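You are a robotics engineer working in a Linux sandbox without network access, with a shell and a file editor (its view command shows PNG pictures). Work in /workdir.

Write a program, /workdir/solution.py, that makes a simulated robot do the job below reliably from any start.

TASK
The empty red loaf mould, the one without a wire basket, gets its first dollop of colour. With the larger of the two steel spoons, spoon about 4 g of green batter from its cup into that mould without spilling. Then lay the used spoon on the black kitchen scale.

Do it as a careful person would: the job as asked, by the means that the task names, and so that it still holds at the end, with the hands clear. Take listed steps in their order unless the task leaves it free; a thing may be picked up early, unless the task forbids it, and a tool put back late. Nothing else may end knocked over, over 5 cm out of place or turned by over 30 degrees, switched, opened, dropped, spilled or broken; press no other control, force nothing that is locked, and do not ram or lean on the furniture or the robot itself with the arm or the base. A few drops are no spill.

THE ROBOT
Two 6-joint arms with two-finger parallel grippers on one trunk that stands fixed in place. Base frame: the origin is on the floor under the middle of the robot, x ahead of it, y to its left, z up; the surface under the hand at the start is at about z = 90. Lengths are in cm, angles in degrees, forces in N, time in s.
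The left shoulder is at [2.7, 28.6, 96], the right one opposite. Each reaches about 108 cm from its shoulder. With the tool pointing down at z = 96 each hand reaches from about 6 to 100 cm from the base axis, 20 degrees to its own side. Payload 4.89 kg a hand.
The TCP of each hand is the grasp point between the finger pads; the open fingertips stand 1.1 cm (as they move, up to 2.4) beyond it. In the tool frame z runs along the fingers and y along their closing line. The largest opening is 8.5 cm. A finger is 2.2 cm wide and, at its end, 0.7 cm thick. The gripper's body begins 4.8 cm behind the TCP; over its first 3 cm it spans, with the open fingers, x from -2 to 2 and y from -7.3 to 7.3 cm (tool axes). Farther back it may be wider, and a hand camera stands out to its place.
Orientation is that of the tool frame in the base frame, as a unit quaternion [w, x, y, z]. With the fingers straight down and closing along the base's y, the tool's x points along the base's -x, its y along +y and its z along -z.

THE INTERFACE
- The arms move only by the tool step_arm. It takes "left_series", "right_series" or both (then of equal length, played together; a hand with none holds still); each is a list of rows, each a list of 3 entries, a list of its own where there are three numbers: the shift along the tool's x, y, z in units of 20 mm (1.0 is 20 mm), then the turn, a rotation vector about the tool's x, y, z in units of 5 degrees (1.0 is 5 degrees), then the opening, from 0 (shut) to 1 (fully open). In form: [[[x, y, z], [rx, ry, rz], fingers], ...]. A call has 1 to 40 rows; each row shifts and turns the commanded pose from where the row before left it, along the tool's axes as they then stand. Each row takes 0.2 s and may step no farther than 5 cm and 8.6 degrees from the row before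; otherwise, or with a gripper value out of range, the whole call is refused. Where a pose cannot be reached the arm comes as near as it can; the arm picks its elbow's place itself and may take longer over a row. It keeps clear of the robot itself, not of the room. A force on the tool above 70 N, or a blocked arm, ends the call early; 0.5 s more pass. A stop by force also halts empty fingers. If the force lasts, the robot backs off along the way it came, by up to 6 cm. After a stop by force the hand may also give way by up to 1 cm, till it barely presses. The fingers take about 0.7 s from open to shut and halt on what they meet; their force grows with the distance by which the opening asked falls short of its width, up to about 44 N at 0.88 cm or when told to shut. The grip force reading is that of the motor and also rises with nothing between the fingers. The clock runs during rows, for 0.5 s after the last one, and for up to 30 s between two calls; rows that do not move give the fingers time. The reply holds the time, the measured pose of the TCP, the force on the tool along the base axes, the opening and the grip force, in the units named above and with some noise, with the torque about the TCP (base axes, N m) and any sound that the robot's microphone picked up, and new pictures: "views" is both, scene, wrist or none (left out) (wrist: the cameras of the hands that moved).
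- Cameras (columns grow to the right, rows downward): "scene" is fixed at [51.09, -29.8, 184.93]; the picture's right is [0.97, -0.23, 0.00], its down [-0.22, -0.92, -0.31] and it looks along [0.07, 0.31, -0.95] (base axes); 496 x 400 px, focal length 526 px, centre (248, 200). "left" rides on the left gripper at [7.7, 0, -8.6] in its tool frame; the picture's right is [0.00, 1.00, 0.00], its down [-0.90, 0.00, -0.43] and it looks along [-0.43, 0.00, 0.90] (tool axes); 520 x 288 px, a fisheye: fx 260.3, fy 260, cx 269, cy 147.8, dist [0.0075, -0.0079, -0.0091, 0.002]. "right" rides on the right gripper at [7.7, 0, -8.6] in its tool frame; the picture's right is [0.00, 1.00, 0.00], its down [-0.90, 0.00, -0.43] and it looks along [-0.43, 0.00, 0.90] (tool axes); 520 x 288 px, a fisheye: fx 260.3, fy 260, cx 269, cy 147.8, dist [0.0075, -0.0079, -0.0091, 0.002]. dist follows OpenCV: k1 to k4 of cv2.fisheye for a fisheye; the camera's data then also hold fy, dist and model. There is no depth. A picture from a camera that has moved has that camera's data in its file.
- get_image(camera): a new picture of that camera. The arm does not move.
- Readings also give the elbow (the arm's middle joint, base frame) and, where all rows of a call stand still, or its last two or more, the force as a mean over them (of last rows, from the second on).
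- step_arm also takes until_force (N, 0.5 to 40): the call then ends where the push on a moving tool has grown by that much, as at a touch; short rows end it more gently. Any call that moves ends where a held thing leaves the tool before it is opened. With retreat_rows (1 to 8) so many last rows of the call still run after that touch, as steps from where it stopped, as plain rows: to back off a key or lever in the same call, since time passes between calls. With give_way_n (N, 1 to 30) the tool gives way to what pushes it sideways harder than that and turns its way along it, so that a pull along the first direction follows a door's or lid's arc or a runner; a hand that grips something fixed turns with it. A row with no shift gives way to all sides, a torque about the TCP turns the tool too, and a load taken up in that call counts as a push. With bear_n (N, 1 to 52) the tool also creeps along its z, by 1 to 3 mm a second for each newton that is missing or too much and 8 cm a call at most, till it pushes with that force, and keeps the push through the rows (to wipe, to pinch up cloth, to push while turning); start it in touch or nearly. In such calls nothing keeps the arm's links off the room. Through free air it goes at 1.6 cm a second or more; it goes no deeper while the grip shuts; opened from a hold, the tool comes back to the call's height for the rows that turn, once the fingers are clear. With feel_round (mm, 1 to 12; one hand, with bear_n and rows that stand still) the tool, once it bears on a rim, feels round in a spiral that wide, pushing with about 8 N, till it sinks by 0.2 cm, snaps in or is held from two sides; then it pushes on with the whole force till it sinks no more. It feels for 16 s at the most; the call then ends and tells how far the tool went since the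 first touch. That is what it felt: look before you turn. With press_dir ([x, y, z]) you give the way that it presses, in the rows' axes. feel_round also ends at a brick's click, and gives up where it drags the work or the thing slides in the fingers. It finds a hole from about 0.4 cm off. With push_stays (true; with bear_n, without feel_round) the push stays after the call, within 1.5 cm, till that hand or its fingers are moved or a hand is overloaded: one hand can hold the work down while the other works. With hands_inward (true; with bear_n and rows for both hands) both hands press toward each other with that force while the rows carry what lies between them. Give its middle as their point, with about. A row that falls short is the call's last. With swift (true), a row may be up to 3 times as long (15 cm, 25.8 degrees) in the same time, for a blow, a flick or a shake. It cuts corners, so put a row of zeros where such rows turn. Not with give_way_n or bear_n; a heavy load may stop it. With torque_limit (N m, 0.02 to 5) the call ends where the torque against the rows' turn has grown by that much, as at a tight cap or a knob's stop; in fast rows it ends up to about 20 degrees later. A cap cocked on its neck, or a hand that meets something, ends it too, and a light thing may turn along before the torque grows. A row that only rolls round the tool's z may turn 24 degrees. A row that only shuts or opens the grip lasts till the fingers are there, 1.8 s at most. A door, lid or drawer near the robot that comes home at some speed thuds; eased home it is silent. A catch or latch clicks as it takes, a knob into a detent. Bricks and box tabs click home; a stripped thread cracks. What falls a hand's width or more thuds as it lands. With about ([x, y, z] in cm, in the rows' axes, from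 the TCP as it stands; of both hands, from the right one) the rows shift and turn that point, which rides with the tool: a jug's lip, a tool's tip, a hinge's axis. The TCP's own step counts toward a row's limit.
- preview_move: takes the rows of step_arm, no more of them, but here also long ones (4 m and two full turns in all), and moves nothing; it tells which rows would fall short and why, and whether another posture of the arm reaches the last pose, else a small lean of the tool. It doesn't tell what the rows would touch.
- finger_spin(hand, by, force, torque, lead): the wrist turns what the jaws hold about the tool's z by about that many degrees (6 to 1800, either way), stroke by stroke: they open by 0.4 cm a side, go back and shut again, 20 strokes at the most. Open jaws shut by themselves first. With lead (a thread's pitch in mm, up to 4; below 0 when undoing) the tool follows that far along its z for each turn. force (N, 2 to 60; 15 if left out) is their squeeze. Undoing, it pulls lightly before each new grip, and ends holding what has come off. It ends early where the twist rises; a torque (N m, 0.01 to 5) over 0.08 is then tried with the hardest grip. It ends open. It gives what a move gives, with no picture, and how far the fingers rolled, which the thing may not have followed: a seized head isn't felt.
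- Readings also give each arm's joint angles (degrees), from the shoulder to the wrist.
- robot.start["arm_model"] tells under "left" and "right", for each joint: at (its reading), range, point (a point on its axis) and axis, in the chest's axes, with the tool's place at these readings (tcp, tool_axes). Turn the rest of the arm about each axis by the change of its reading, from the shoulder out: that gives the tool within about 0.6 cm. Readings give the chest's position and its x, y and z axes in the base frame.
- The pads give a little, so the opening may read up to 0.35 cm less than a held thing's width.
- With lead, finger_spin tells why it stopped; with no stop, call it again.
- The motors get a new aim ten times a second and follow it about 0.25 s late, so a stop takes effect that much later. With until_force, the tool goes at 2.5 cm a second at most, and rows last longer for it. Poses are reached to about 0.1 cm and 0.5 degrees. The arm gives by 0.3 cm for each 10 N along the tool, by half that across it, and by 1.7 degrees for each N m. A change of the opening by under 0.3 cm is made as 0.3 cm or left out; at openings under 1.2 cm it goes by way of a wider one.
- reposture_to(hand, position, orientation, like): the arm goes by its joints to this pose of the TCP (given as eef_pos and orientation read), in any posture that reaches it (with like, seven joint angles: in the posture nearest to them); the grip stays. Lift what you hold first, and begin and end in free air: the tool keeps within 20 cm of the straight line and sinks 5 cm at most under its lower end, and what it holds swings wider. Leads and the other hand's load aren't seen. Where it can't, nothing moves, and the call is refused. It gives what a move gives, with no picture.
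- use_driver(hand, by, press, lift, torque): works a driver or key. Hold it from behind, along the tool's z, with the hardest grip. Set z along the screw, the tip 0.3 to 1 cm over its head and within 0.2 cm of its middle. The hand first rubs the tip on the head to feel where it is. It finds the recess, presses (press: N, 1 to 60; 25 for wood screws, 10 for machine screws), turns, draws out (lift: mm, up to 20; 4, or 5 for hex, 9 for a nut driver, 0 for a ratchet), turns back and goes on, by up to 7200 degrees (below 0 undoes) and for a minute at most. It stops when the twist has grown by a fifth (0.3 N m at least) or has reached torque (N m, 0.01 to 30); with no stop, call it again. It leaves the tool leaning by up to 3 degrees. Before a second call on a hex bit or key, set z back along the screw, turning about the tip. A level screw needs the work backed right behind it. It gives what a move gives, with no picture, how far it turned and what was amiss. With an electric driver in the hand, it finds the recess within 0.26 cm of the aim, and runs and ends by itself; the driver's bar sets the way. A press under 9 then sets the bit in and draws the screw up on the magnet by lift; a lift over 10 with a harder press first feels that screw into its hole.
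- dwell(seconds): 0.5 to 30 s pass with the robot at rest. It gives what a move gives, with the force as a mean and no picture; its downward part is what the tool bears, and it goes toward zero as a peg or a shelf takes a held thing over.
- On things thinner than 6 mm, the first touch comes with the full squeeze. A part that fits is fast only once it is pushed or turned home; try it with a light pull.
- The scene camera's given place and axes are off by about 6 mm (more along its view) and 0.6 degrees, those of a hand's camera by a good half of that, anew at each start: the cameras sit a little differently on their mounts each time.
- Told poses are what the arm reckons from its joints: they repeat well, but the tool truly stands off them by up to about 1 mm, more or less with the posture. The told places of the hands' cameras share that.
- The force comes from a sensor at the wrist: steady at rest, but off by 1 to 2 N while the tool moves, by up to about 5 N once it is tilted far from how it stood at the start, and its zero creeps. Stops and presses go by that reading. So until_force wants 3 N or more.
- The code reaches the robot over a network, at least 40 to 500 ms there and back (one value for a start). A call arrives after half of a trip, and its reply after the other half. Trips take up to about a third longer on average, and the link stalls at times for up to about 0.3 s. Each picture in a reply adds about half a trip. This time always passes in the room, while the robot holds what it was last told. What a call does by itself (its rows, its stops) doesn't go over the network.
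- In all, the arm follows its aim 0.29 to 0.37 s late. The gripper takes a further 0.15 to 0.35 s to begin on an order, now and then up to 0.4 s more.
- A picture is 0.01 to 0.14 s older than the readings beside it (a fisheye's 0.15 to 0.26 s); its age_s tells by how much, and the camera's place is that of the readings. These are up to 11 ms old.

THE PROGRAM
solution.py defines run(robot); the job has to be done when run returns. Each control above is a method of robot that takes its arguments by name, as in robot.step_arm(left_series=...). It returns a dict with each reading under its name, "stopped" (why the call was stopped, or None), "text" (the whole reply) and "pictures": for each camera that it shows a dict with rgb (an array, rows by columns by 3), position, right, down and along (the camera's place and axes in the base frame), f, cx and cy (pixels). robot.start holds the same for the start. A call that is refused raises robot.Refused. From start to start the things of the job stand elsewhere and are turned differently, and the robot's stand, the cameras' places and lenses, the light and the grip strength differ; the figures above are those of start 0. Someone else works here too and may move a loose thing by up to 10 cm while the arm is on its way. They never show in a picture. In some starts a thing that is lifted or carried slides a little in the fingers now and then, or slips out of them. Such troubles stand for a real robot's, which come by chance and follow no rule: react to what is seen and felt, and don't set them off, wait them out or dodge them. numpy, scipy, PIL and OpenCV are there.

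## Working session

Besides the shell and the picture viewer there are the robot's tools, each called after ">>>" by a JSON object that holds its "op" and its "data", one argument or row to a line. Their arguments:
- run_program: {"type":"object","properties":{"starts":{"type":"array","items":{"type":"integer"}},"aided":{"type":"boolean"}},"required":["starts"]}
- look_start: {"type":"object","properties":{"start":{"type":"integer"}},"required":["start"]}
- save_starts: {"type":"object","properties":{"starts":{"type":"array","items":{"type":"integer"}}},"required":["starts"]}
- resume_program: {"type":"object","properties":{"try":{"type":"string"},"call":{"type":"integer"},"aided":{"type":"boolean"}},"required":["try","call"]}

Start 0 reads:
t: 0.0
left_eef_pos: [53.46, 16.63, 114.27]
left_orientation: [0.0, 0.0, 1.0, 0.0]
left_contact_force: [0.0, 0.0, 0.0]
left_ft_torque: [0.0, 0.0, 0.0]
left_opening: 8.53
left_gripper_force: 0.0
left_joint angles: [13.7, 3.9, 0.0, 86.0, 89.9, 90.0, 13.6]
left_elbow: [8.69, 40.59, 138.41]
right_eef_pos: [61.45, -36.05, 114.68]
right_orientation: [0.002, 0.001, 1.0, -0.001]
right_contact_force: [0.0, 0.0, 0.0]
right_ft_torque: [0.0, 0.0, 0.0]
right_opening: 8.53
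right_gripper_force: 0.1
right_joint angles: [-7.7, 6.6, 0.0, 82.5, 89.3, 90.1, -7.7]
right_elbow: [10.91, -42.0, 138.19]
chest position: [-0.01, 0.01, 96.0]
chest axes: [[1.0, -0.0002, 0.0], [0.0002, 1.0, 0.0], [0.0, 0.0, 1.0]]
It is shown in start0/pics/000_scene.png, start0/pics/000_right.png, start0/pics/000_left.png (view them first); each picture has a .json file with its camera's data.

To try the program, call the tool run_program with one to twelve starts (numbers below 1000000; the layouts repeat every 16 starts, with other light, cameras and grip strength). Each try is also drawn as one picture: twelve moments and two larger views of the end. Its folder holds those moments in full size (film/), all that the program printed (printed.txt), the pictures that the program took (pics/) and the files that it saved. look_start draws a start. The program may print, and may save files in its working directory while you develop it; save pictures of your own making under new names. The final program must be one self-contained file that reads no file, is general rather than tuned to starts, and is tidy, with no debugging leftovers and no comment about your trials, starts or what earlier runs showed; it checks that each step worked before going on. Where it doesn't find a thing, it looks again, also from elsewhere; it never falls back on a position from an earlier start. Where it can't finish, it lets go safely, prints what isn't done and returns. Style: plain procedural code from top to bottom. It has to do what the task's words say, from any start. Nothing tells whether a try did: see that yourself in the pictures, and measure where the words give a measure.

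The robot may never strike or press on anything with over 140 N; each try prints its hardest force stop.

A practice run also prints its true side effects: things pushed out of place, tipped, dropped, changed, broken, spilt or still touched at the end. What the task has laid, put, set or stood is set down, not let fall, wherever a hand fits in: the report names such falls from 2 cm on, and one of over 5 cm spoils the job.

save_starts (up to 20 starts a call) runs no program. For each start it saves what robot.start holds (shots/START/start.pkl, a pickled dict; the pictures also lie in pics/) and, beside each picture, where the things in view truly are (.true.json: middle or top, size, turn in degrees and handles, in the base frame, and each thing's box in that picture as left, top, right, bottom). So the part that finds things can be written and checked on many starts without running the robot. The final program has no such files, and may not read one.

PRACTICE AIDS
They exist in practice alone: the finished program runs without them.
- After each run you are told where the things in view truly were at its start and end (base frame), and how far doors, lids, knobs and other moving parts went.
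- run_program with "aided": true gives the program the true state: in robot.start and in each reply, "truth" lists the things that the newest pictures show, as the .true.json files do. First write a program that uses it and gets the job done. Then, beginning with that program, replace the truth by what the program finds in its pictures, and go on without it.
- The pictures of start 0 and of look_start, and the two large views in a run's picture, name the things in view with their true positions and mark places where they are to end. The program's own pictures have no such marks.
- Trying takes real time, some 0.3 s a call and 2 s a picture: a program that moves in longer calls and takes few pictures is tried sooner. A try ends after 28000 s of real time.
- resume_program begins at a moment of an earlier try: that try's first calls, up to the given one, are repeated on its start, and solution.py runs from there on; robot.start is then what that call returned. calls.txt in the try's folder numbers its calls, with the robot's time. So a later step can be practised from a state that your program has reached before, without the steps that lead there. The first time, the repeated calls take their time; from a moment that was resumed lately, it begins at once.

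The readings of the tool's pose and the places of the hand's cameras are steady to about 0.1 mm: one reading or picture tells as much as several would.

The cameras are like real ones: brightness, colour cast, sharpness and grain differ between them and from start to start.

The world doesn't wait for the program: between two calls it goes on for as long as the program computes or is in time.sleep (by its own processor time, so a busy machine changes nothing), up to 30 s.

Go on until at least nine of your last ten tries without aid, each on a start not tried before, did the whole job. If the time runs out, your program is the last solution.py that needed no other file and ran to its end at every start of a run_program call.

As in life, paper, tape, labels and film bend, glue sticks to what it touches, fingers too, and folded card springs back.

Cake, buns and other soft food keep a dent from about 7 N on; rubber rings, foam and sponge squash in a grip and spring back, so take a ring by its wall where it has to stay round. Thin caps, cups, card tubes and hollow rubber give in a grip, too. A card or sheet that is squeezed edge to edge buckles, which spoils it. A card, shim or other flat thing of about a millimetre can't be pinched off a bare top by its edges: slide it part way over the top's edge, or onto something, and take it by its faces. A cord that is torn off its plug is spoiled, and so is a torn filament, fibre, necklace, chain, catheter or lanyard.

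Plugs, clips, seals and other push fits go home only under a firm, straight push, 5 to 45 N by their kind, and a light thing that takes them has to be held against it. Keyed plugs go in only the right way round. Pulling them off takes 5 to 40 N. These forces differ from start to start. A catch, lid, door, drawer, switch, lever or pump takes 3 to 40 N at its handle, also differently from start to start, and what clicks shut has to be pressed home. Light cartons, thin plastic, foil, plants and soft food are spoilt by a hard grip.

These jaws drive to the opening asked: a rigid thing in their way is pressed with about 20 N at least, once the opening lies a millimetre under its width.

```bash
cd /workdir; ls -laR . | head -50; cat start0/pics/*.json; nproc; python3 -V; pip list 2>/dev/null
```

```text
.:
total 16
drwxr-xr-x  4 agent agent 4096 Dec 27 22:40 .
drwxr-xr-x 22 root  root  4096 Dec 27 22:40 ..
drwxr-xr-x  2 agent agent 4096 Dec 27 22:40 pics
drwxr-xr-x  3 agent agent 4096 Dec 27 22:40 start0

./pics:
total 8
drwxr-xr-x 2 agent agent 4096 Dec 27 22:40 .
drwxr-xr-x 4 agent agent 4096 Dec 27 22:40 ..

./start0:
total 12
drwxr-xr-x 3 agent agent 4096 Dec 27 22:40 .
drwxr-xr-x 4 agent agent 4096 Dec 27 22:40 ..
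drwxr-xr-x 2 agent agent 4096 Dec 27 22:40 pics

./start0/pics:
total 820
drwxr-xr-x 2 agent agent   4096 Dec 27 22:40 .
drwxr-xr-x 3 agent agent   4096 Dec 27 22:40 ..
-rw-r--r-- 1 agent agent    270 Jan  1  1970 000_left.json
-rw-r--r-- 1 agent agent 199203 Jan  1  1970 000_left.png
-rw-r--r-- 1 agent agent    270 Jan  1  1970 000_right.json
-rw-r--r-- 1 agent agent 253118 Jan  1  1970 000_right.png
-rw-r--r-- 1 agent agent    196 Jan  1  1970 000_scene.json
-rw-r--r-- 1 agent agent 362479 Jan  1  1970 000_scene.png
{"position": [45.85, 16.75, 122.85], "right": [0.0016, 1.0, 0.0005], "down": [0.9032, -0.0016, 0.4292], "along": [0.4292, -0.0003, -0.9032], "f": 260.3, "cx": 269.0, "cy": 147.8, "fy": 260.0, "dist": [0.0075, -0.0079, -0.0091, 0.002], "model": "fisheye", "age_s": 0.231}{"position": [53.85, -36.04, 123.24], "right": [0.0023, 1.0, -0.0012], "down": [0.9018, -0.0016, 0.4321], "along": [0.4321, -0.002, -0.9019], "f": 260.3, "cx": 269.0, "cy": 147.8, "fy": 260.0, "dist": [0.0075, -0.0079, -0.0091, 0.002], "model": "fisheye", "age_s": 0.23}{"position": [51.09, -29.8, 184.93], "right": [0.9721, -0.2346, 0.0], "down": [-0.2227, -0.9229, -0.3142], "along": [0.0737, 0.3055, -0.9493], "f": 526.2, "cx": 248.0, "cy": 200.0, "age_s": 0.088}2
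Python 3.13.15
```

View /workdir/start0/pics/000_scene.png

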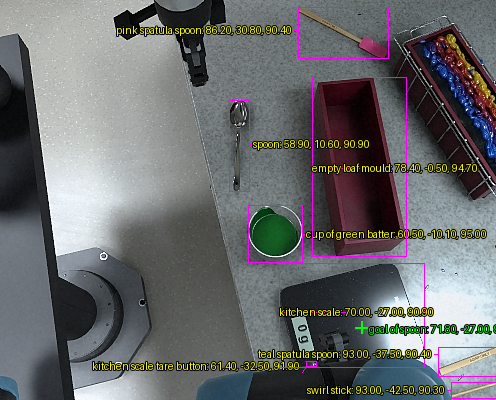

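View /workdir/start0/pics/000_right.png

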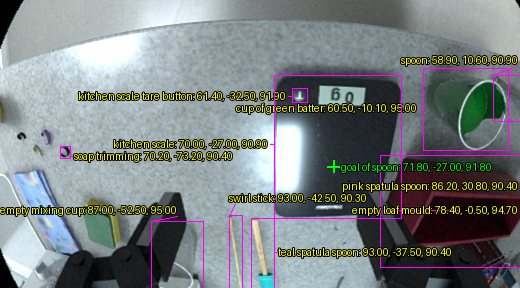

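View /workdir/start0/pics/000_left.png

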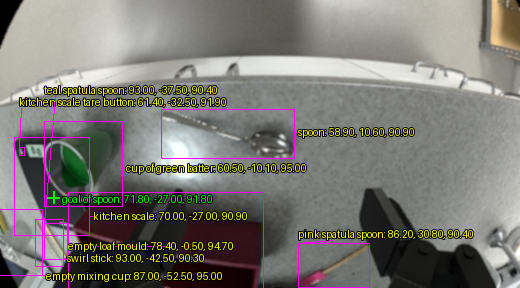

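>>> {"op": "save_starts", "data": {
  "starts": [0,1,2,3,4,5,6,7,8,9,10,11,12,13,14,15]
}}

```text
shots/0: start.pkl, pics/000_scene.true.json, pics/000_right.true.json, pics/000_left.true.json
shots/1: start.pkl, pics/000_scene.true.json, pics/000_right.true.json, pics/000_left.true.json
shots/2: start.pkl, pics/000_scene.true.json, pics/000_right.true.json, pics/000_left.true.json
shots/3: start.pkl, pics/000_scene.true.json, pics/000_right.true.json, pics/000_left.true.json
shots/4: start.pkl, pics/000_scene.true.json, pics/000_right.true.json, pics/000_left.true.json
shots/5: start.pkl, pics/000_scene.true.json, pics/000_right.true.json, pics/000_left.true.json
shots/6: start.pkl, pics/000_scene.true.json, pics/000_right.true.json, pics/000_left.true.json
shots/7: start.pkl, pics/000_scene.true.json, pics/000_right.true.json, pics/000_left.true.json
shots/8: start.pkl, pics/000_scene.true.json, pics/000_right.true.json, pics/000_left.true.json
shots/9: start.pkl, pics/000_scene.true.json, pics/000_right.true.json, pics/000_left.true.json
shots/10: start.pkl, pics/000_scene.true.json, pics/000_right.true.json, pics/000_left.true.json
shots/11: start.pkl, pics/000_scene.true.json, pics/000_right.true.json, pics/000_left.true.json
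shots/12: start.pkl, pics/000_scene.true.json, pics/000_right.true.json, pics/000_left.true.json
shots/13: start.pkl, pics/000_scene.true.json, pics/000_right.true.json, pics/000_left.true.json
shots/14: start.pkl, pics/000_scene.true.json, pics/000_right.true.json, pics/000_left.true.json
shots/15: start.pkl, pics/000_scene.true.json, pics/000_right.true.json, pics/000_left.true.json
```

```bash
cd /workdir; ls shots/0 shots/0/pics; cat shots/0/pics/000_scene.true.json; echo; cat shots/0/pics/000_left.true.json; echo; cat shots/0/pics/000_right.true.json; python3 -c "
import pickle
d=pickle.load(open('shots/0/start.pkl','rb'))
for k,v in d.items():
    if k=='pictures':
        for c,p in v.items(): print(c,{a:(b.shape if a=='rgb' else b) for a,b in p.items()})
    else: print(k,v)
"; python3 -c "import numpy, scipy, cv2, PIL; print(numpy.__version__, scipy.__version__, cv2.__version__, PIL.__version__)"; python3 -c "import matplotlib"; python3 -c "import sklearn"; python3 -c "import torch"; free -g
```

```text
shots/0:
pics
start.pkl

shots/0/pics:
000_left.json
000_left.png
000_left.true.json
000_right.json
000_right.png
000_right.true.json
000_scene.json
000_scene.png
000_scene.true.json
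{"time_s": 0.0, "things": [{"name": "spoon", "centre": [58.9, 10.6, 90.9], "size": [18.9, 3.9, 1.8], "yaw": 74.0, "tilt": 0, "foot_top_z": [90.0, 91.8], "handles": [[58.2, 8.0, 90.8]], "box": [229, 100, 249, 191]}, {"name": "cup of green batter", "centre": [60.5, -10.1, 95.0], "size": [8.8, 8.6, 10.0], "yaw": 85.0, "tilt": 0, "foot_top_z": [90.0, 100.0], "box": [248, 205, 302, 262]}, {"name": "empty loaf mould", "centre": [78.4, -0.5, 94.7], "size": [30.8, 10.4, 9.5], "yaw": -98.0, "tilt": 0, "foot_top_z": [90.0, 99.5], "box": [312, 77, 406, 256]}, {"name": "kitchen scale pan", "top": [71.8, -27.0, 91.8], "size": [14.6, 14.0], "yaw": -90.0}, {"name": "kitchen scale tare button", "centre": [61.4, -32.5, 91.9], "handles": [[61.4, -32.5, 92.1]], "moves": "slides", "axis": [0.0, 0.0, -1.0], "now": -0.0, "shut_open": [0.0, 0.2], "box": [306, 361, 316, 366]}, {"name": "kitchen scale", "centre": [70.0, -27.0, 90.9], "size": [17.0, 22.0, 1.8], "yaw": -90.0, "tilt": 0, "foot_top_z": [90.0, 91.8], "box": [279, 263, 424, 367]}, {"name": "empty mixing cup", "centre": [87.0, -52.5, 95.0], "size": [8.8, 8.6, 10.0], "yaw": -90.0, "tilt": 0, "foot_top_z": [90.0, 100.0]}, {"name": "swirl stick", "centre": [93.0, -42.5, 90.3], "size": [22.0, 0.6, 0.6], "yaw": 1.0, "tilt": 0, "foot_top_z": [90.0, 90.6], "box": [451, 382, 496, 398]}, {"name": "teal spatula spoon", "centre": [93.0, -37.5, 90.4], "size": [21.0, 2.8, 0.9], "yaw": 6.0, "tilt": 1, "foot_top_z": [89.8, 91.0], "handles": [[89.0, -37.9, 90.3]], "box": [438, 347, 496, 376]}, {"name": "pink spatula spoon", "centre": [86.2, 30.8, 90.4], "size": [21.0, 2.8, 0.9], "yaw": -47.0, "tilt": 1, "foot_top_z": [89.8, 91.0], "handles": [[83.5, 33.7, 90.3]], "box": [298, 7, 388, 58]}, {"name": "soap trimming", "centre": [70.2, -73.2, 90.4], "size":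 [2.7, 1.9, 0.8], "yaw": -65.0, "tilt": 0, "foot_top_z": [90.0, 90.8]}]}
{"time_s": 0.0, "things": [{"name": "spoon", "centre": [58.9, 10.6, 90.9], "size": [18.9, 3.9, 1.8], "yaw": 74.0, "tilt": 0, "foot_top_z": [90.0, 91.8], "handles": [[58.2, 8.0, 90.8]], "box": [161, 109, 294, 158]}, {"name": "cup of green batter", "centre": [60.5, -10.1, 95.0], "size": [8.8, 8.6, 10.0], "yaw": 85.0, "tilt": 0, "foot_top_z": [90.0, 100.0], "box": [44, 121, 122, 206]}, {"name": "empty loaf mould", "centre": [78.4, -0.5, 94.7], "size": [30.8, 10.4, 9.5], "yaw": -98.0, "tilt": 0, "foot_top_z": [90.0, 99.5], "box": [68, 192, 263, 303]}, {"name": "kitchen scale pan", "top": [71.8, -27.0, 91.8], "size": [14.6, 14.0], "yaw": -90.0}, {"name": "kitchen scale tare button", "centre": [61.4, -32.5, 91.9], "handles": [[61.4, -32.5, 92.1]], "moves": "slides", "axis": [0.0, 0.0, -1.0], "now": -0.0, "shut_open": [0.0, 0.2], "box": [19, 147, 24, 155]}, {"name": "kitchen scale", "centre": [70.0, -27.0, 90.9], "size": [17.0, 22.0, 1.8], "yaw": -90.0, "tilt": 0, "foot_top_z": [90.0, 91.8], "box": [14, 137, 89, 235]}, {"name": "empty mixing cup", "centre": [87.0, -52.5, 95.0], "size": [8.8, 8.6, 10.0], "yaw": -90.0, "tilt": 0, "foot_top_z": [90.0, 100.0], "box": [-8, 209, 42, 275]}, {"name": "swirl stick", "centre": [93.0, -42.5, 90.3], "size": [22.0, 0.6, 0.6], "yaw": 1.0, "tilt": 0, "foot_top_z": [90.0, 90.6], "box": [35, 219, 63, 266]}, {"name": "teal spatula spoon", "centre": [93.0, -37.5, 90.4], "size": [21.0, 2.8, 0.9], "yaw": 6.0, "tilt": 1, "foot_top_z": [89.8, 91.0], "handles": [[89.0, -37.9, 90.3]], "box": [44, 223, 67, 259]}, {"name": "pink spatula spoon", "centre": [86.2, 30.8, 90.4], "size": [21.0, 2.8, 0.9], "yaw": -47.0, "tilt": 1, "foot_top_z": [89.8, 91.0], "handles": [[83.5, 33.7, 90.3]],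 "box": [298, 243, 369, 287]}, {"name": "soap trimming", "centre": [70.2, -73.2, 90.4], "size": [2.7, 1.9, 0.8], "yaw": -65.0, "tilt": 0, "foot_top_z": [90.0, 90.8]}]}
{"time_s": 0.0, "things": [{"name": "spoon", "centre": [58.9, 10.6, 90.9], "size": [18.9, 3.9, 1.8], "yaw": 74.0, "tilt": 0, "foot_top_z": [90.0, 91.8], "handles": [[58.2, 8.0, 90.8]], "box": [493, 75, 540, 121]}, {"name": "cup of green batter", "centre": [60.5, -10.1, 95.0], "size": [8.8, 8.6, 10.0], "yaw": 85.0, "tilt": 0, "foot_top_z": [90.0, 100.0], "box": [423, 68, 508, 150]}, {"name": "empty loaf mould", "centre": [78.4, -0.5, 94.7], "size": [30.8, 10.4, 9.5], "yaw": -98.0, "tilt": 0, "foot_top_z": [90.0, 99.5], "box": [380, 155, 536, 267]}, {"name": "kitchen scale pan", "top": [71.8, -27.0, 91.8], "size": [14.6, 14.0], "yaw": -90.0}, {"name": "kitchen scale tare button", "centre": [61.4, -32.5, 91.9], "handles": [[61.4, -32.5, 92.1]], "moves": "slides", "axis": [0.0, 0.0, -1.0], "now": -0.0, "shut_open": [0.0, 0.2], "box": [292, 88, 307, 102]}, {"name": "kitchen scale", "centre": [70.0, -27.0, 90.9], "size": [17.0, 22.0, 1.8], "yaw": -90.0, "tilt": 0, "foot_top_z": [90.0, 91.8], "box": [274, 75, 401, 218]}, {"name": "empty mixing cup", "centre": [87.0, -52.5, 95.0], "size": [8.8, 8.6, 10.0], "yaw": -90.0, "tilt": 0, "foot_top_z": [90.0, 100.0], "box": [151, 221, 203, 294]}, {"name": "swirl stick", "centre": [93.0, -42.5, 90.3], "size": [22.0, 0.6, 0.6], "yaw": 1.0, "tilt": 0, "foot_top_z": [90.0, 90.6], "box": [229, 215, 242, 289]}, {"name": "teal spatula spoon", "centre": [93.0, -37.5, 90.4], "size": [21.0, 2.8, 0.9], "yaw": 6.0, "tilt": 1, "foot_top_z": [89.8, 91.0], "handles": [[89.0, -37.9, 90.3]], "box": [251, 218, 274, 290]}, {"name": "pink spatula spoon", "centre": [86.2, 30.8, 90.4], "size":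 [21.0, 2.8, 0.9], "yaw": -47.0, "tilt": 1, "foot_top_z": [89.8, 91.0], "handles": [[83.5, 33.7, 90.3]], "box": [531, 178, 545, 196]}, {"name": "soap trimming", "centre": [70.2, -73.2, 90.4], "size": [2.7, 1.9, 0.8], "yaw": -65.0, "tilt": 0, "foot_top_z": [90.0, 90.8], "box": [60, 146, 70, 158]}]}stopped None
text t: 0.0
left_eef_pos: [53.46, 16.63, 114.27]
left_orientation: [0.0, 0.0, 1.0, 0.0]
left_contact_force: [0.0, 0.0, 0.0]
left_ft_torque: [0.0, 0.0, 0.0]
left_opening: 8.53
left_gripper_force: 0.0
left_joint angles: [13.7, 3.9, 0.0, 86.0, 89.9, 90.0, 13.6]
left_elbow: [8.69, 40.59, 138.41]
right_eef_pos: [61.45, -36.05, 114.68]
right_orientation: [0.002, 0.001, 1.0, -0.001]
right_contact_force: [0.0, 0.0, 0.0]
right_ft_torque: [0.0, 0.0, 0.0]
right_opening: 8.53
right_gripper_force: 0.1
right_joint angles: [-7.7, 6.6, 0.0, 82.5, 89.3, 90.1, -7.7]
right_elbow: [10.91, -42.0, 138.19]
chest position: [-0.01, 0.01, 96.0]
chest axes: [[1.0, -0.0002, 0.0], [0.0002, 1.0, 0.0], [0.0, 0.0, 1.0]]
t 0.0
left_eef_pos [53.46, 16.63, 114.27]
left_orientation [0.0, 0.0, 1.0, 0.0]
left_contact_force [0.0, 0.0, 0.0]
left_ft_torque [0.0, 0.0, 0.0]
left_opening 8.53
left_gripper_force 0.0
left_joint angles [13.7, 3.9, 0.0, 86.0, 89.9, 90.0, 13.6]
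left_elbow [8.69, 40.59, 138.41]
right_eef_pos [61.45, -36.05, 114.68]
right_orientation [0.002, 0.001, 1.0, -0.001]
right_contact_force [0.0, 0.0, 0.0]
right_ft_torque [0.0, 0.0, 0.0]
right_opening 8.53
right_gripper_force 0.1
right_joint angles [-7.7, 6.6, 0.0, 82.5, 89.3, 90.1, -7.7]
right_elbow [10.91, -42.0, 138.19]
chest position [-0.01, 0.01, 96.0]
chest axes [[1.0, -0.0002, 0.0], [0.0002, 1.0, 0.0], [0.0, 0.0, 1.0]]
scene {'position': array([ 51.09, -29.8 , 184.93]), 'right': array([ 0.9721, -0.2346,  0.    ]), 'down': array([-0.2227, -0.9229, -0.3142]), 'along': array([ 0.0737,  0.3055, -0.9493]), 'f': 526.2, 'cx': 248.0, 'cy': 200.0, 'age_s': 0.088, 'rgb': (400, 496, 3)}
right {'position': array([ 53.85, -36.04, 123.24]), 'right': array([ 0.0023,  1.    , -0.0012]), 'down': array([ 0.9018, -0.0016,  0.4321]), 'along': array([ 0.4321, -0.002 , -0.9019]), 'f': 260.3, 'cx': 269.0, 'cy': 147.8, 'fy': 260.0, 'dist': array([ 0.0075, -0.0079, -0.0091,  0.002 ]), 'model': 'fisheye', 'age_s': 0.23, 'rgb': (288, 520, 3)}
left {'position': array([ 45.85,  16.75, 122.85]), 'right': array([1.6e-03, 1.0e+00, 5.0e-04]), 'down': array([ 0.9032, -0.0016,  0.4292]), 'along': array([ 4.292e-01, -3.000e-04, -9.032e-01]), 'f': 260.3, 'cx': 269.0, 'cy': 147.8, 'fy': 260.0, 'dist': array([ 0.0075, -0.0079, -0.0091,  0.002 ]), 'model': 'fisheye', 'age_s': 0.231, 'rgb': (288, 520, 3)}
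arm_model {'left': {'at': [13.68, 3.93, 0.0, 85.97, 89.9, 89.97, 13.65], 'range': [[-170.0, 170.0], [-95.0, 112.0], [0.0, 0.0], [2.0, 164.0], [-66.0, 273.0], [-170.0, 170.0], [-175.0, 175.0]], 'point': [[6.0, 42.0, 0.0], [2.74, 28.59, 0.0], [2.74, 28.59, 0.0], [8.67, 40.63, 42.4], [46.76, 31.36, 42.47], [43.75, 19.02, 42.47], [53.47, 16.65, 32.47]], 'axis': [[0.0, 0.0, -1.0], [0.2365, 0.9716, 0.0], [0.0, 0.0, 0.0], [0.2365, 0.9716, 0.0], [-0.2365, -0.9716, 0.0], [0.9716, -0.2365, -0.0001], [0.0002, 0.0005, 1.0]], 'slides': [False, False, False, False, False, False, False], 'tcp': [53.46, 16.64, 18.26], 'tool_axes': [[-1.0, 0.0006, 0.0002], [0.0006, 1.0, -0.0005], [-0.0002, -0.0005, -1.0]]}, 'right': {'at': [-7.73, 6.61, 0.0, 82.46, 89.26, 90.1, -7.65], 'range': [[-170.0, 170.0], [-95.0, 112.0], [0.0, 0.0], [2.0, 164.0], [-66.0, 273.0], [-170.0, 170.0], [-175.0, 175.0]], 'point': [[6.0, -42.0, 0.0], [7.86, -28.33, 0.0], [7.86, -28.33, 0.0], [10.94, -41.96, 42.22], [49.78, -47.24, 42.85], [51.49, -34.65, 42.85], [61.43, -36.02, 32.88]], 'axis': [[0.0, 0.0, 1.0], [0.1346, 0.9909, 0.0], [0.0, 0.0, 0.0], [0.1346, 0.9909, 0.0], [-0.1346, -0.9909, 0.0], [-0.9909, 0.1346, -0.0032], [0.003, -0.0022, -1.0]], 'slides': [False, False, False, False, False, False, False], 'tcp': [61.47, -36.05, 18.68], 'tool_axes': [[-1.0, 0.0014, -0.003], [0.0015, 1.0, -0.0022], [0.003, -0.0022, -1.0]]}}
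2.3.5 1.16.1 4.12.0 12.3.0
               total        used        free      shared  buff/cache   available
Mem:               3           0           3           0           0           3
Swap:              0           0           0Traceback (most recent call last):
  File "<string>", line 1, in <module>
    import matplotlib
ModuleNotFoundError: No module named 'matplotlib'
Traceback (most recent call last):
  File "<string>", line 1, in <module>
    import sklearn
ModuleNotFoundError: No module named 'sklearn'
Traceback (most recent call last):
  File "<string>", line 1, in <module>
    import torch
ModuleNotFoundError: No module named 'torch'
```

```bash
cd /workdir; mkdir -p v; python3 -c "
from PIL import Image, ImageDraw
for part in range(2):
    W=Image.new('RGB',(496*4,800))
    for i in range(8):
        s=part*8+i
        im=Image.open(f'shots/{s}/pics/000_scene.png').convert('RGB')
        ImageDraw.Draw(im).text((5,5),str(s),fill=(255,255,0))
        W.paste(im,((i%4)*496,(i//4)*400))
    W.save(f'v/scenes{part}.png')
"
```

```text
(no output)
```

View /workdir/v/scenes0.png

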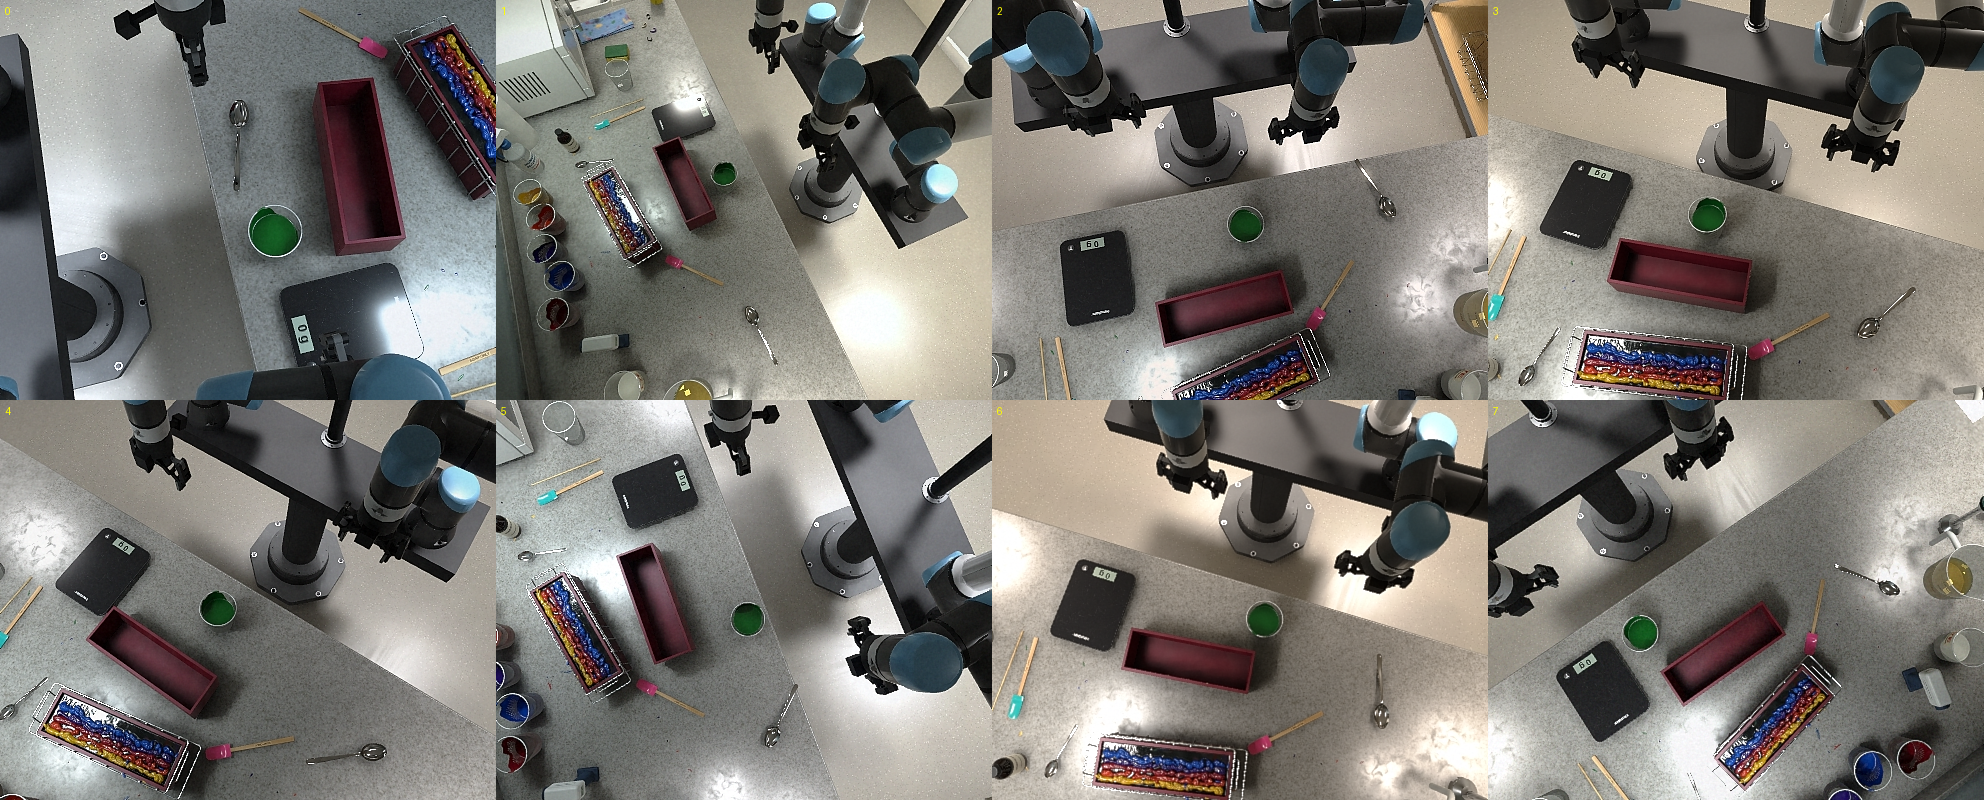

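View /workdir/v/scenes1.png

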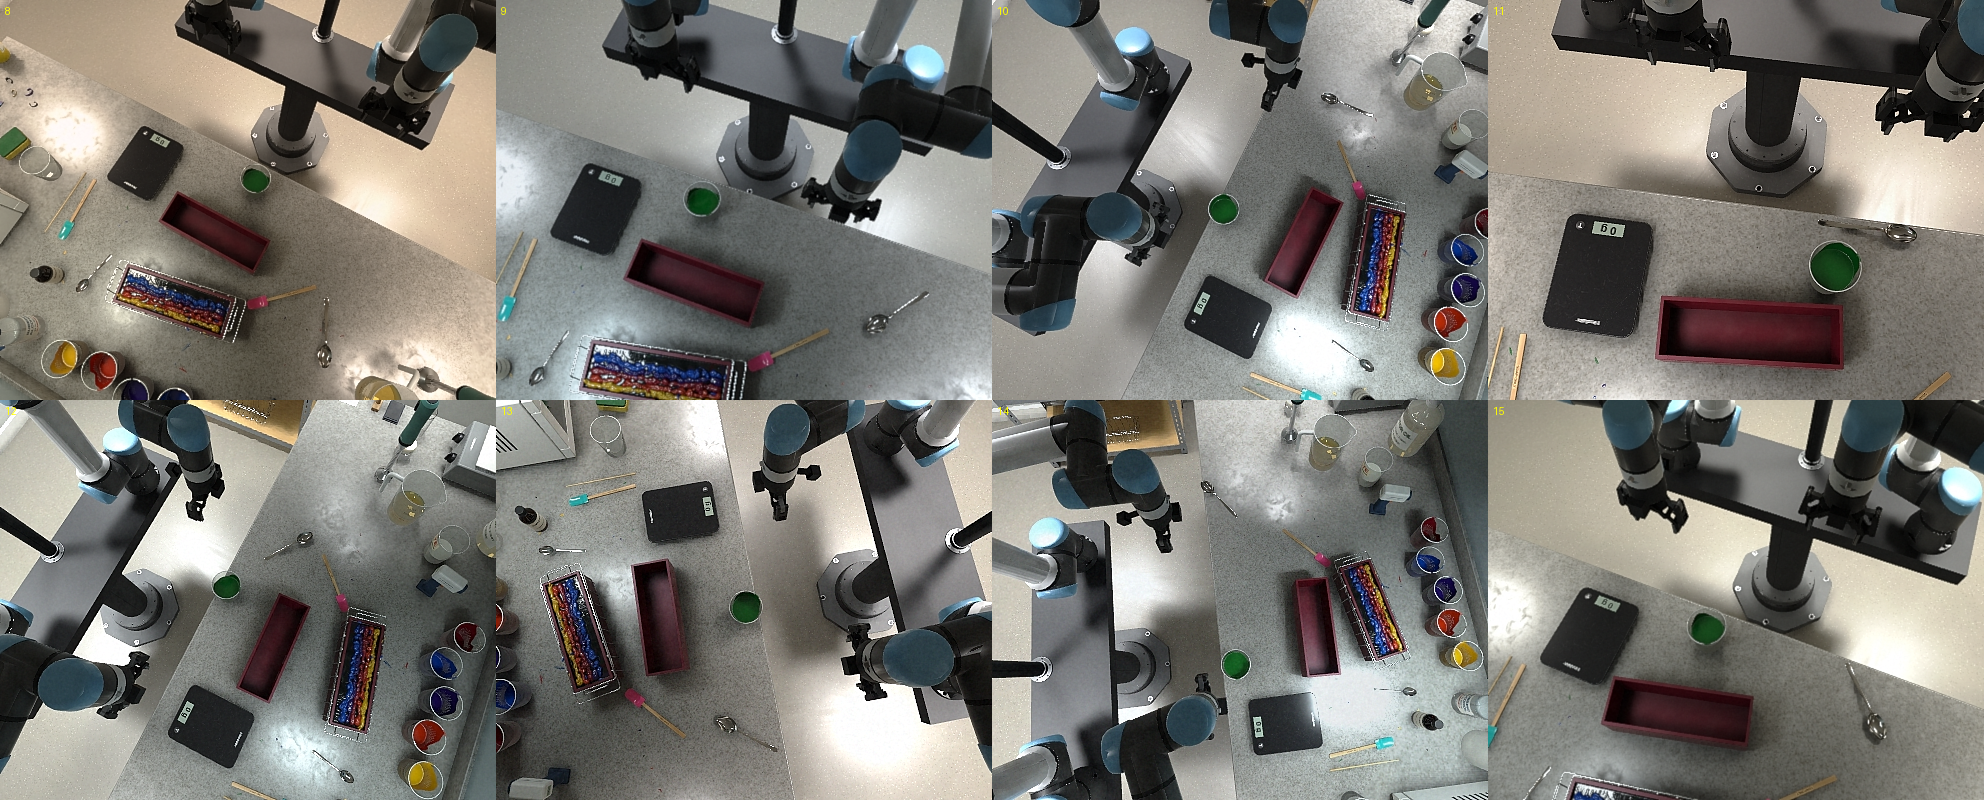

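```bash
cd /workdir; python3 -c "
import json,pickle
for s in range(16):
    T={}
    for c in ['scene','left','right']:
        for t in json.load(open(f'shots/{s}/pics/000_{c}.true.json'))['things']: T[t['name']]=t
    d=pickle.load(open(f'shots/{s}/start.pkl','rb'))
    print(s,d['left_eef_pos'],d['right_eef_pos'],d['pictures']['scene']['position'],d['chest position'])
    for n,t in T.items():
        if any(k in n for k in ['spoon','batter','mould','scale']) and 'spatula' not in n and 'tare' not in n: print('    ',n,t.get('centre',t.get('top')),t.get('size'),t.get('yaw'),t.get('handles',''))
    print('    others',[n for n in T if not any(k in n for k in ['spoon','batter','mould','scale'])])
"
```

```text
0 [53.46, 16.63, 114.27] [61.45, -36.05, 114.68] [ 51.09 -29.8  184.93] [-0.01, 0.01, 96.0]
     spoon [58.9, 10.6, 90.9] [18.9, 3.9, 1.8] 74.0 [[58.2, 8.0, 90.8]]
     cup of green batter [60.5, -10.1, 95.0] [8.8, 8.6, 10.0] 85.0 
     empty loaf mould [78.4, -0.5, 94.7] [30.8, 10.4, 9.5] -98.0 
     kitchen scale pan [71.8, -27.0, 91.8] [14.6, 14.0] -90.0 
     kitchen scale [70.0, -27.0, 90.9] [17.0, 22.0, 1.8] -90.0 
    others ['empty mixing cup', 'swirl stick', 'soap trimming']
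1 [49.65, 26.0, 123.32] [45.66, -12.78, 118.13] [ 82.37  58.98 199.22] [-0.02, -0.01, 96.0]
     spoon [78.7, 62.1, 90.9] [18.9, 3.9, 1.8] -85.0 [[78.4, 64.7, 90.8]]
     cup of green batter [70.3, 10.9, 95.0] [8.8, 8.6, 10.0] -167.0 
     empty loaf mould [83.8, 6.6, 94.7] [30.8, 10.4, 9.5] 93.0 
     kitchen scale pan [76.8, -22.0, 91.8] [14.6, 14.0] -90.0 
     kitchen scale [75.0, -22.0, 90.9] [17.0, 22.0, 1.8] -90.0 
    others []
2 [51.22, 22.75, 113.24] [44.71, -15.88, 121.02] [ 85.78   1.23 199.02] [0.03, -0.01, 96.0]
     spoon [61.0, 44.5, 90.9] [18.9, 3.9, 1.8] 16.0 [[58.5, 43.8, 90.8]]
     cup of green batter [65.8, 7.6, 95.0] [8.8, 8.6, 10.0] -41.0 
     empty loaf mould [84.1, -1.3, 94.7] [30.8, 10.4, 9.5] 93.0 
     kitchen scale pan [71.8, -32.0, 91.8] [14.6, 14.0] -90.0 
     kitchen scale [70.0, -32.0, 90.9] [17.0, 22.0, 1.8] -90.0 
    others []
3 [56.64, 38.03, 113.92] [53.56, -16.67, 117.36] [107.75  27.41 195.16] [0.0, -0.01, 96.0]
     spoon [79.5, 56.4, 90.9] [18.9, 3.9, 1.8] -36.0 [[77.4, 57.9, 90.8]]
     cup of green batter [72.0, 10.0, 95.0] [8.8, 8.6, 10.0] 122.0 
     empty loaf mould [86.5, 8.5, 94.7] [30.8, 10.4, 9.5] -83.0 
     kitchen scale pan [76.8, -22.0, 91.8] [14.6, 14.0] -90.0 
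     kitchen scale [75.0, -22.0, 90.9] [17.0, 22.0, 1.8] -90.0 
    others []
4 [47.54, 29.67, 119.78] [53.13, -17.84, 114.3] [ 96.24  32.97 197.7 ] [-0.01, 0.02, 95.99]
     spoon [80.8, 50.6, 90.9] [18.9, 3.9, 1.8] 131.0 [[82.5, 48.6, 90.8]]
     cup of green batter [69.4, 7.3, 95.0] [8.8, 8.6, 10.0] -161.0 
     empty loaf mould [87.9, 1.0, 94.7] [30.8, 10.4, 9.5] -91.0 
     kitchen scale pan [76.8, -27.0, 91.8] [14.6, 14.0] -90.0 
     kitchen scale [75.0, -27.0, 90.9] [17.0, 22.0, 1.8] -90.0 
    others []
5 [45.05, 33.45, 123.43] [53.24, -17.39, 118.04] [ 65.5   21.91 202.4 ] [0.0, 0.02, 95.99]
     spoon [63.6, 46.0, 90.9] [18.9, 3.9, 1.8] 42.0 [[61.7, 44.2, 90.8]]
     cup of green batter [63.3, 18.0, 95.0] [8.8, 8.6, 10.0] -171.0 
     empty loaf mould [85.0, 5.0, 94.7] [30.8, 10.4, 9.5] -90.0 
     kitchen scale pan [76.8, -27.0, 91.8] [14.6, 14.0] -90.0 
     kitchen scale [75.0, -27.0, 90.9] [17.0, 22.0, 1.8] -90.0 
    others []
6 [54.71, 29.77, 115.29] [46.19, -10.75, 115.91] [ 84.33  10.77 201.52] [-0.02, -0.01, 95.99]
     spoon [74.3, 46.2, 90.9] [18.9, 3.9, 1.8] 14.0 [[71.8, 45.5, 90.8]]
     cup of green batter [66.8, 12.3, 95.0] [8.8, 8.6, 10.0] -42.0 
     empty loaf mould [81.7, -2.3, 94.7] [30.8, 10.4, 9.5] -84.0 
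     kitchen scale pan [76.8, -32.0, 91.8] [14.6, 14.0] -90.0 
     kitchen scale [75.0, -32.0, 90.9] [17.0, 22.0, 1.8] -90.0 
    others []
7 [50.59, 24.04, 120.76] [52.22, -20.38, 115.31] [ 84.55   8.42 200.34] [-0.01, 0.0, 95.98]
     spoon [90.7, 48.2, 90.9] [18.9, 3.9, 1.8] 31.0 [[88.5, 46.8, 90.8]]
     cup of green batter [69.3, -9.2, 95.0] [8.8, 8.6, 10.0] 135.0 
     empty loaf mould [85.0, 5.0, 94.7] [30.8, 10.4, 9.5] -90.0 
     kitchen scale pan [76.8, -27.0, 91.8] [14.6, 14.0] -90.0 
     kitchen scale [75.0, -27.0, 90.9] [17.0, 22.0, 1.8] -90.0 
    others []
8 [46.43, 31.42, 122.17] [44.81, -15.62, 121.51] [ 97.2   22.16 195.79] [-0.01, 0.0, 96.01]
     spoon [94.1, 46.2, 90.9] [18.9, 3.9, 1.8] 22.0 [[91.7, 45.2, 90.8]]
     cup of green batter [65.6, 8.0, 95.0] [8.8, 8.6, 10.0] 17.0 
     empty loaf mould [85.0, 5.0, 94.7] [30.8, 10.4, 9.5] -90.0 
     kitchen scale pan [76.8, -27.0, 91.8] [14.6, 14.0] -90.0 
     kitchen scale [75.0, -27.0, 90.9] [17.0, 22.0, 1.8] -90.0 
    others []
9 [59.07, 29.08, 116.49] [45.87, -11.93, 122.52] [ 91.    20.95 200.7 ] [0.0, 0.01, 96.01]
     spoon [69.1, 53.1, 90.9] [18.9, 3.9, 1.8] -42.0 [[67.1, 54.8, 90.8]]
     cup of green batter [60.9, -0.4, 95.0] [8.8, 8.6, 10.0] 20.0 
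     empty loaf mould [80.0, 5.0, 94.7] [30.8, 10.4, 9.5] -90.0 
     kitchen scale pan [71.8, -27.0, 91.8] [14.6, 14.0] -90.0 
     kitchen scale [70.0, -27.0, 90.9] [17.0, 22.0, 1.8] -90.0 
    others []
10 [56.63, 37.21, 113.7] [46.22, -10.77, 116.03] [ 69.29 -10.88 199.23] [-0.0, 0.0, 96.0]
     spoon [77.1, 56.3, 90.9] [18.9, 3.9, 1.8] -177.0 [[79.7, 56.5, 90.8]]
     cup of green batter [56.0, 5.0, 95.0] [8.8, 8.6, 10.0] 93.0 
     empty loaf mould [80.9, 6.6, 94.7] [30.8, 10.4, 9.5] 87.0 
     kitchen scale pan [71.8, -22.0, 91.8] [14.6, 14.0] -90.0 
     kitchen scale [70.0, -22.0, 90.9] [17.0, 22.0, 1.8] -90.0 
    others []
11 [50.65, 23.95, 116.27] [45.59, -13.09, 120.32] [ 91.31   1.78 190.11] [0.01, 0.01, 96.01]
     spoon [59.3, 22.3, 90.9] [18.9, 3.9, 1.8] 88.0 [[59.2, 19.7, 90.8]]
     cup of green batter [69.6, 15.5, 95.0] [8.8, 8.6, 10.0] 94.0 
     empty loaf mould [82.5, 2.4, 94.7] [30.8, 10.4, 9.5] 95.0 
     kitchen scale pan [76.8, -27.0, 91.8] [14.6, 14.0] -90.0 
     kitchen scale [75.0, -27.0, 90.9] [17.0, 22.0, 1.8] -90.0 
    others []
12 [49.34, 26.67, 115.91] [56.43, -22.72, 118.43] [ 80.57 -10.99 197.04] [-0.01, -0.01, 96.0]
     spoon [72.2, 35.8, 90.9] [18.9, 3.9, 1.8] 55.0 [[70.7, 33.6, 90.8]]
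     cup of green batter [61.0, 12.2, 95.0] [8.8, 8.6, 10.0] -17.0 
     empty loaf mould [82.0, 1.7, 94.7] [30.8, 10.4, 9.5] 91.0 
     kitchen scale pan [76.8, -27.0, 91.8] [14.6, 14.0] -90.0 
     kitchen scale [75.0, -27.0, 90.9] [17.0, 22.0, 1.8] -90.0 
    others []
13 [46.69, 30.97, 122.43] [54.93, -10.96, 113.65] [ 69.73  27.65 200.05] [-0.01, -0.01, 95.98]
     spoon [72.0, 46.1, 90.9] [18.9, 3.9, 1.8] -38.0 [[69.9, 47.7, 90.8]]
     cup of green batter [66.1, 12.1, 95.0] [8.8, 8.6, 10.0] -167.0 
     empty loaf mould [90.0, 10.0, 94.7] [30.8, 10.4, 9.5] -90.0 
     kitchen scale pan [81.8, -22.0, 91.8] [14.6, 14.0] -90.0 
     kitchen scale [80.0, -22.0, 90.9] [17.0, 22.0, 1.8] -90.0 
    others []
14 [47.87, 29.15, 120.21] [53.75, -15.94, 117.67] [ 62.48  -8.84 203.73] [-0.01, -0.01, 95.98]
     spoon [62.6, 52.8, 90.9] [18.9, 3.9, 1.8] 127.0 [[64.2, 50.7, 90.8]]
     cup of green batter [61.7, -7.0, 95.0] [8.8, 8.6, 10.0] -110.0 
     empty loaf mould [88.5, 1.7, 94.7] [30.8, 10.4, 9.5] -92.0 
     kitchen scale pan [76.8, -27.0, 91.8] [14.6, 14.0] -90.0 
     kitchen scale [75.0, -27.0, 90.9] [17.0, 22.0, 1.8] -90.0 
    others []
15 [44.97, 15.13, 120.7] [52.03, -20.74, 114.57] [ 96.52  15.56 193.34] [0.0, 0.0, 96.01]
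     spoon [65.5, 34.7, 90.9] [18.9, 3.9, 1.8] 40.0 [[63.5, 33.0, 90.8]]
     cup of green batter [65.3, -4.5, 95.0] [8.8, 8.6, 10.0] 3.0 
     empty loaf mould [84.8, -2.6, 94.7] [30.8, 10.4, 9.5] 103.0 
     kitchen scale pan [76.8, -32.0, 91.8] [14.6, 14.0] -90.0 
     kitchen scale [75.0, -32.0, 90.9] [17.0, 22.0, 1.8] -90.0 
    others []
```

```bash
cd /workdir; python3 -c "
from PIL import Image, ImageDraw
for c in ['left','right']:
    W=Image.new('RGB',(520*4,288*4))
    for s in range(16):
        im=Image.open(f'shots/{s}/pics/000_{c}.png').convert('RGB')
        ImageDraw.Draw(im).text((5,5),str(s),fill=(255,255,0))
        W.paste(im,((s%4)*520,(s//4)*288))
    W.save(f'v/{c}.png')
im=Image.open('shots/0/pics/000_scene.png').crop((200,80,420,300)).resize((1100,1100),Image.BICUBIC); im.save('v/z0.png')
"
```

```text
(no output)
```

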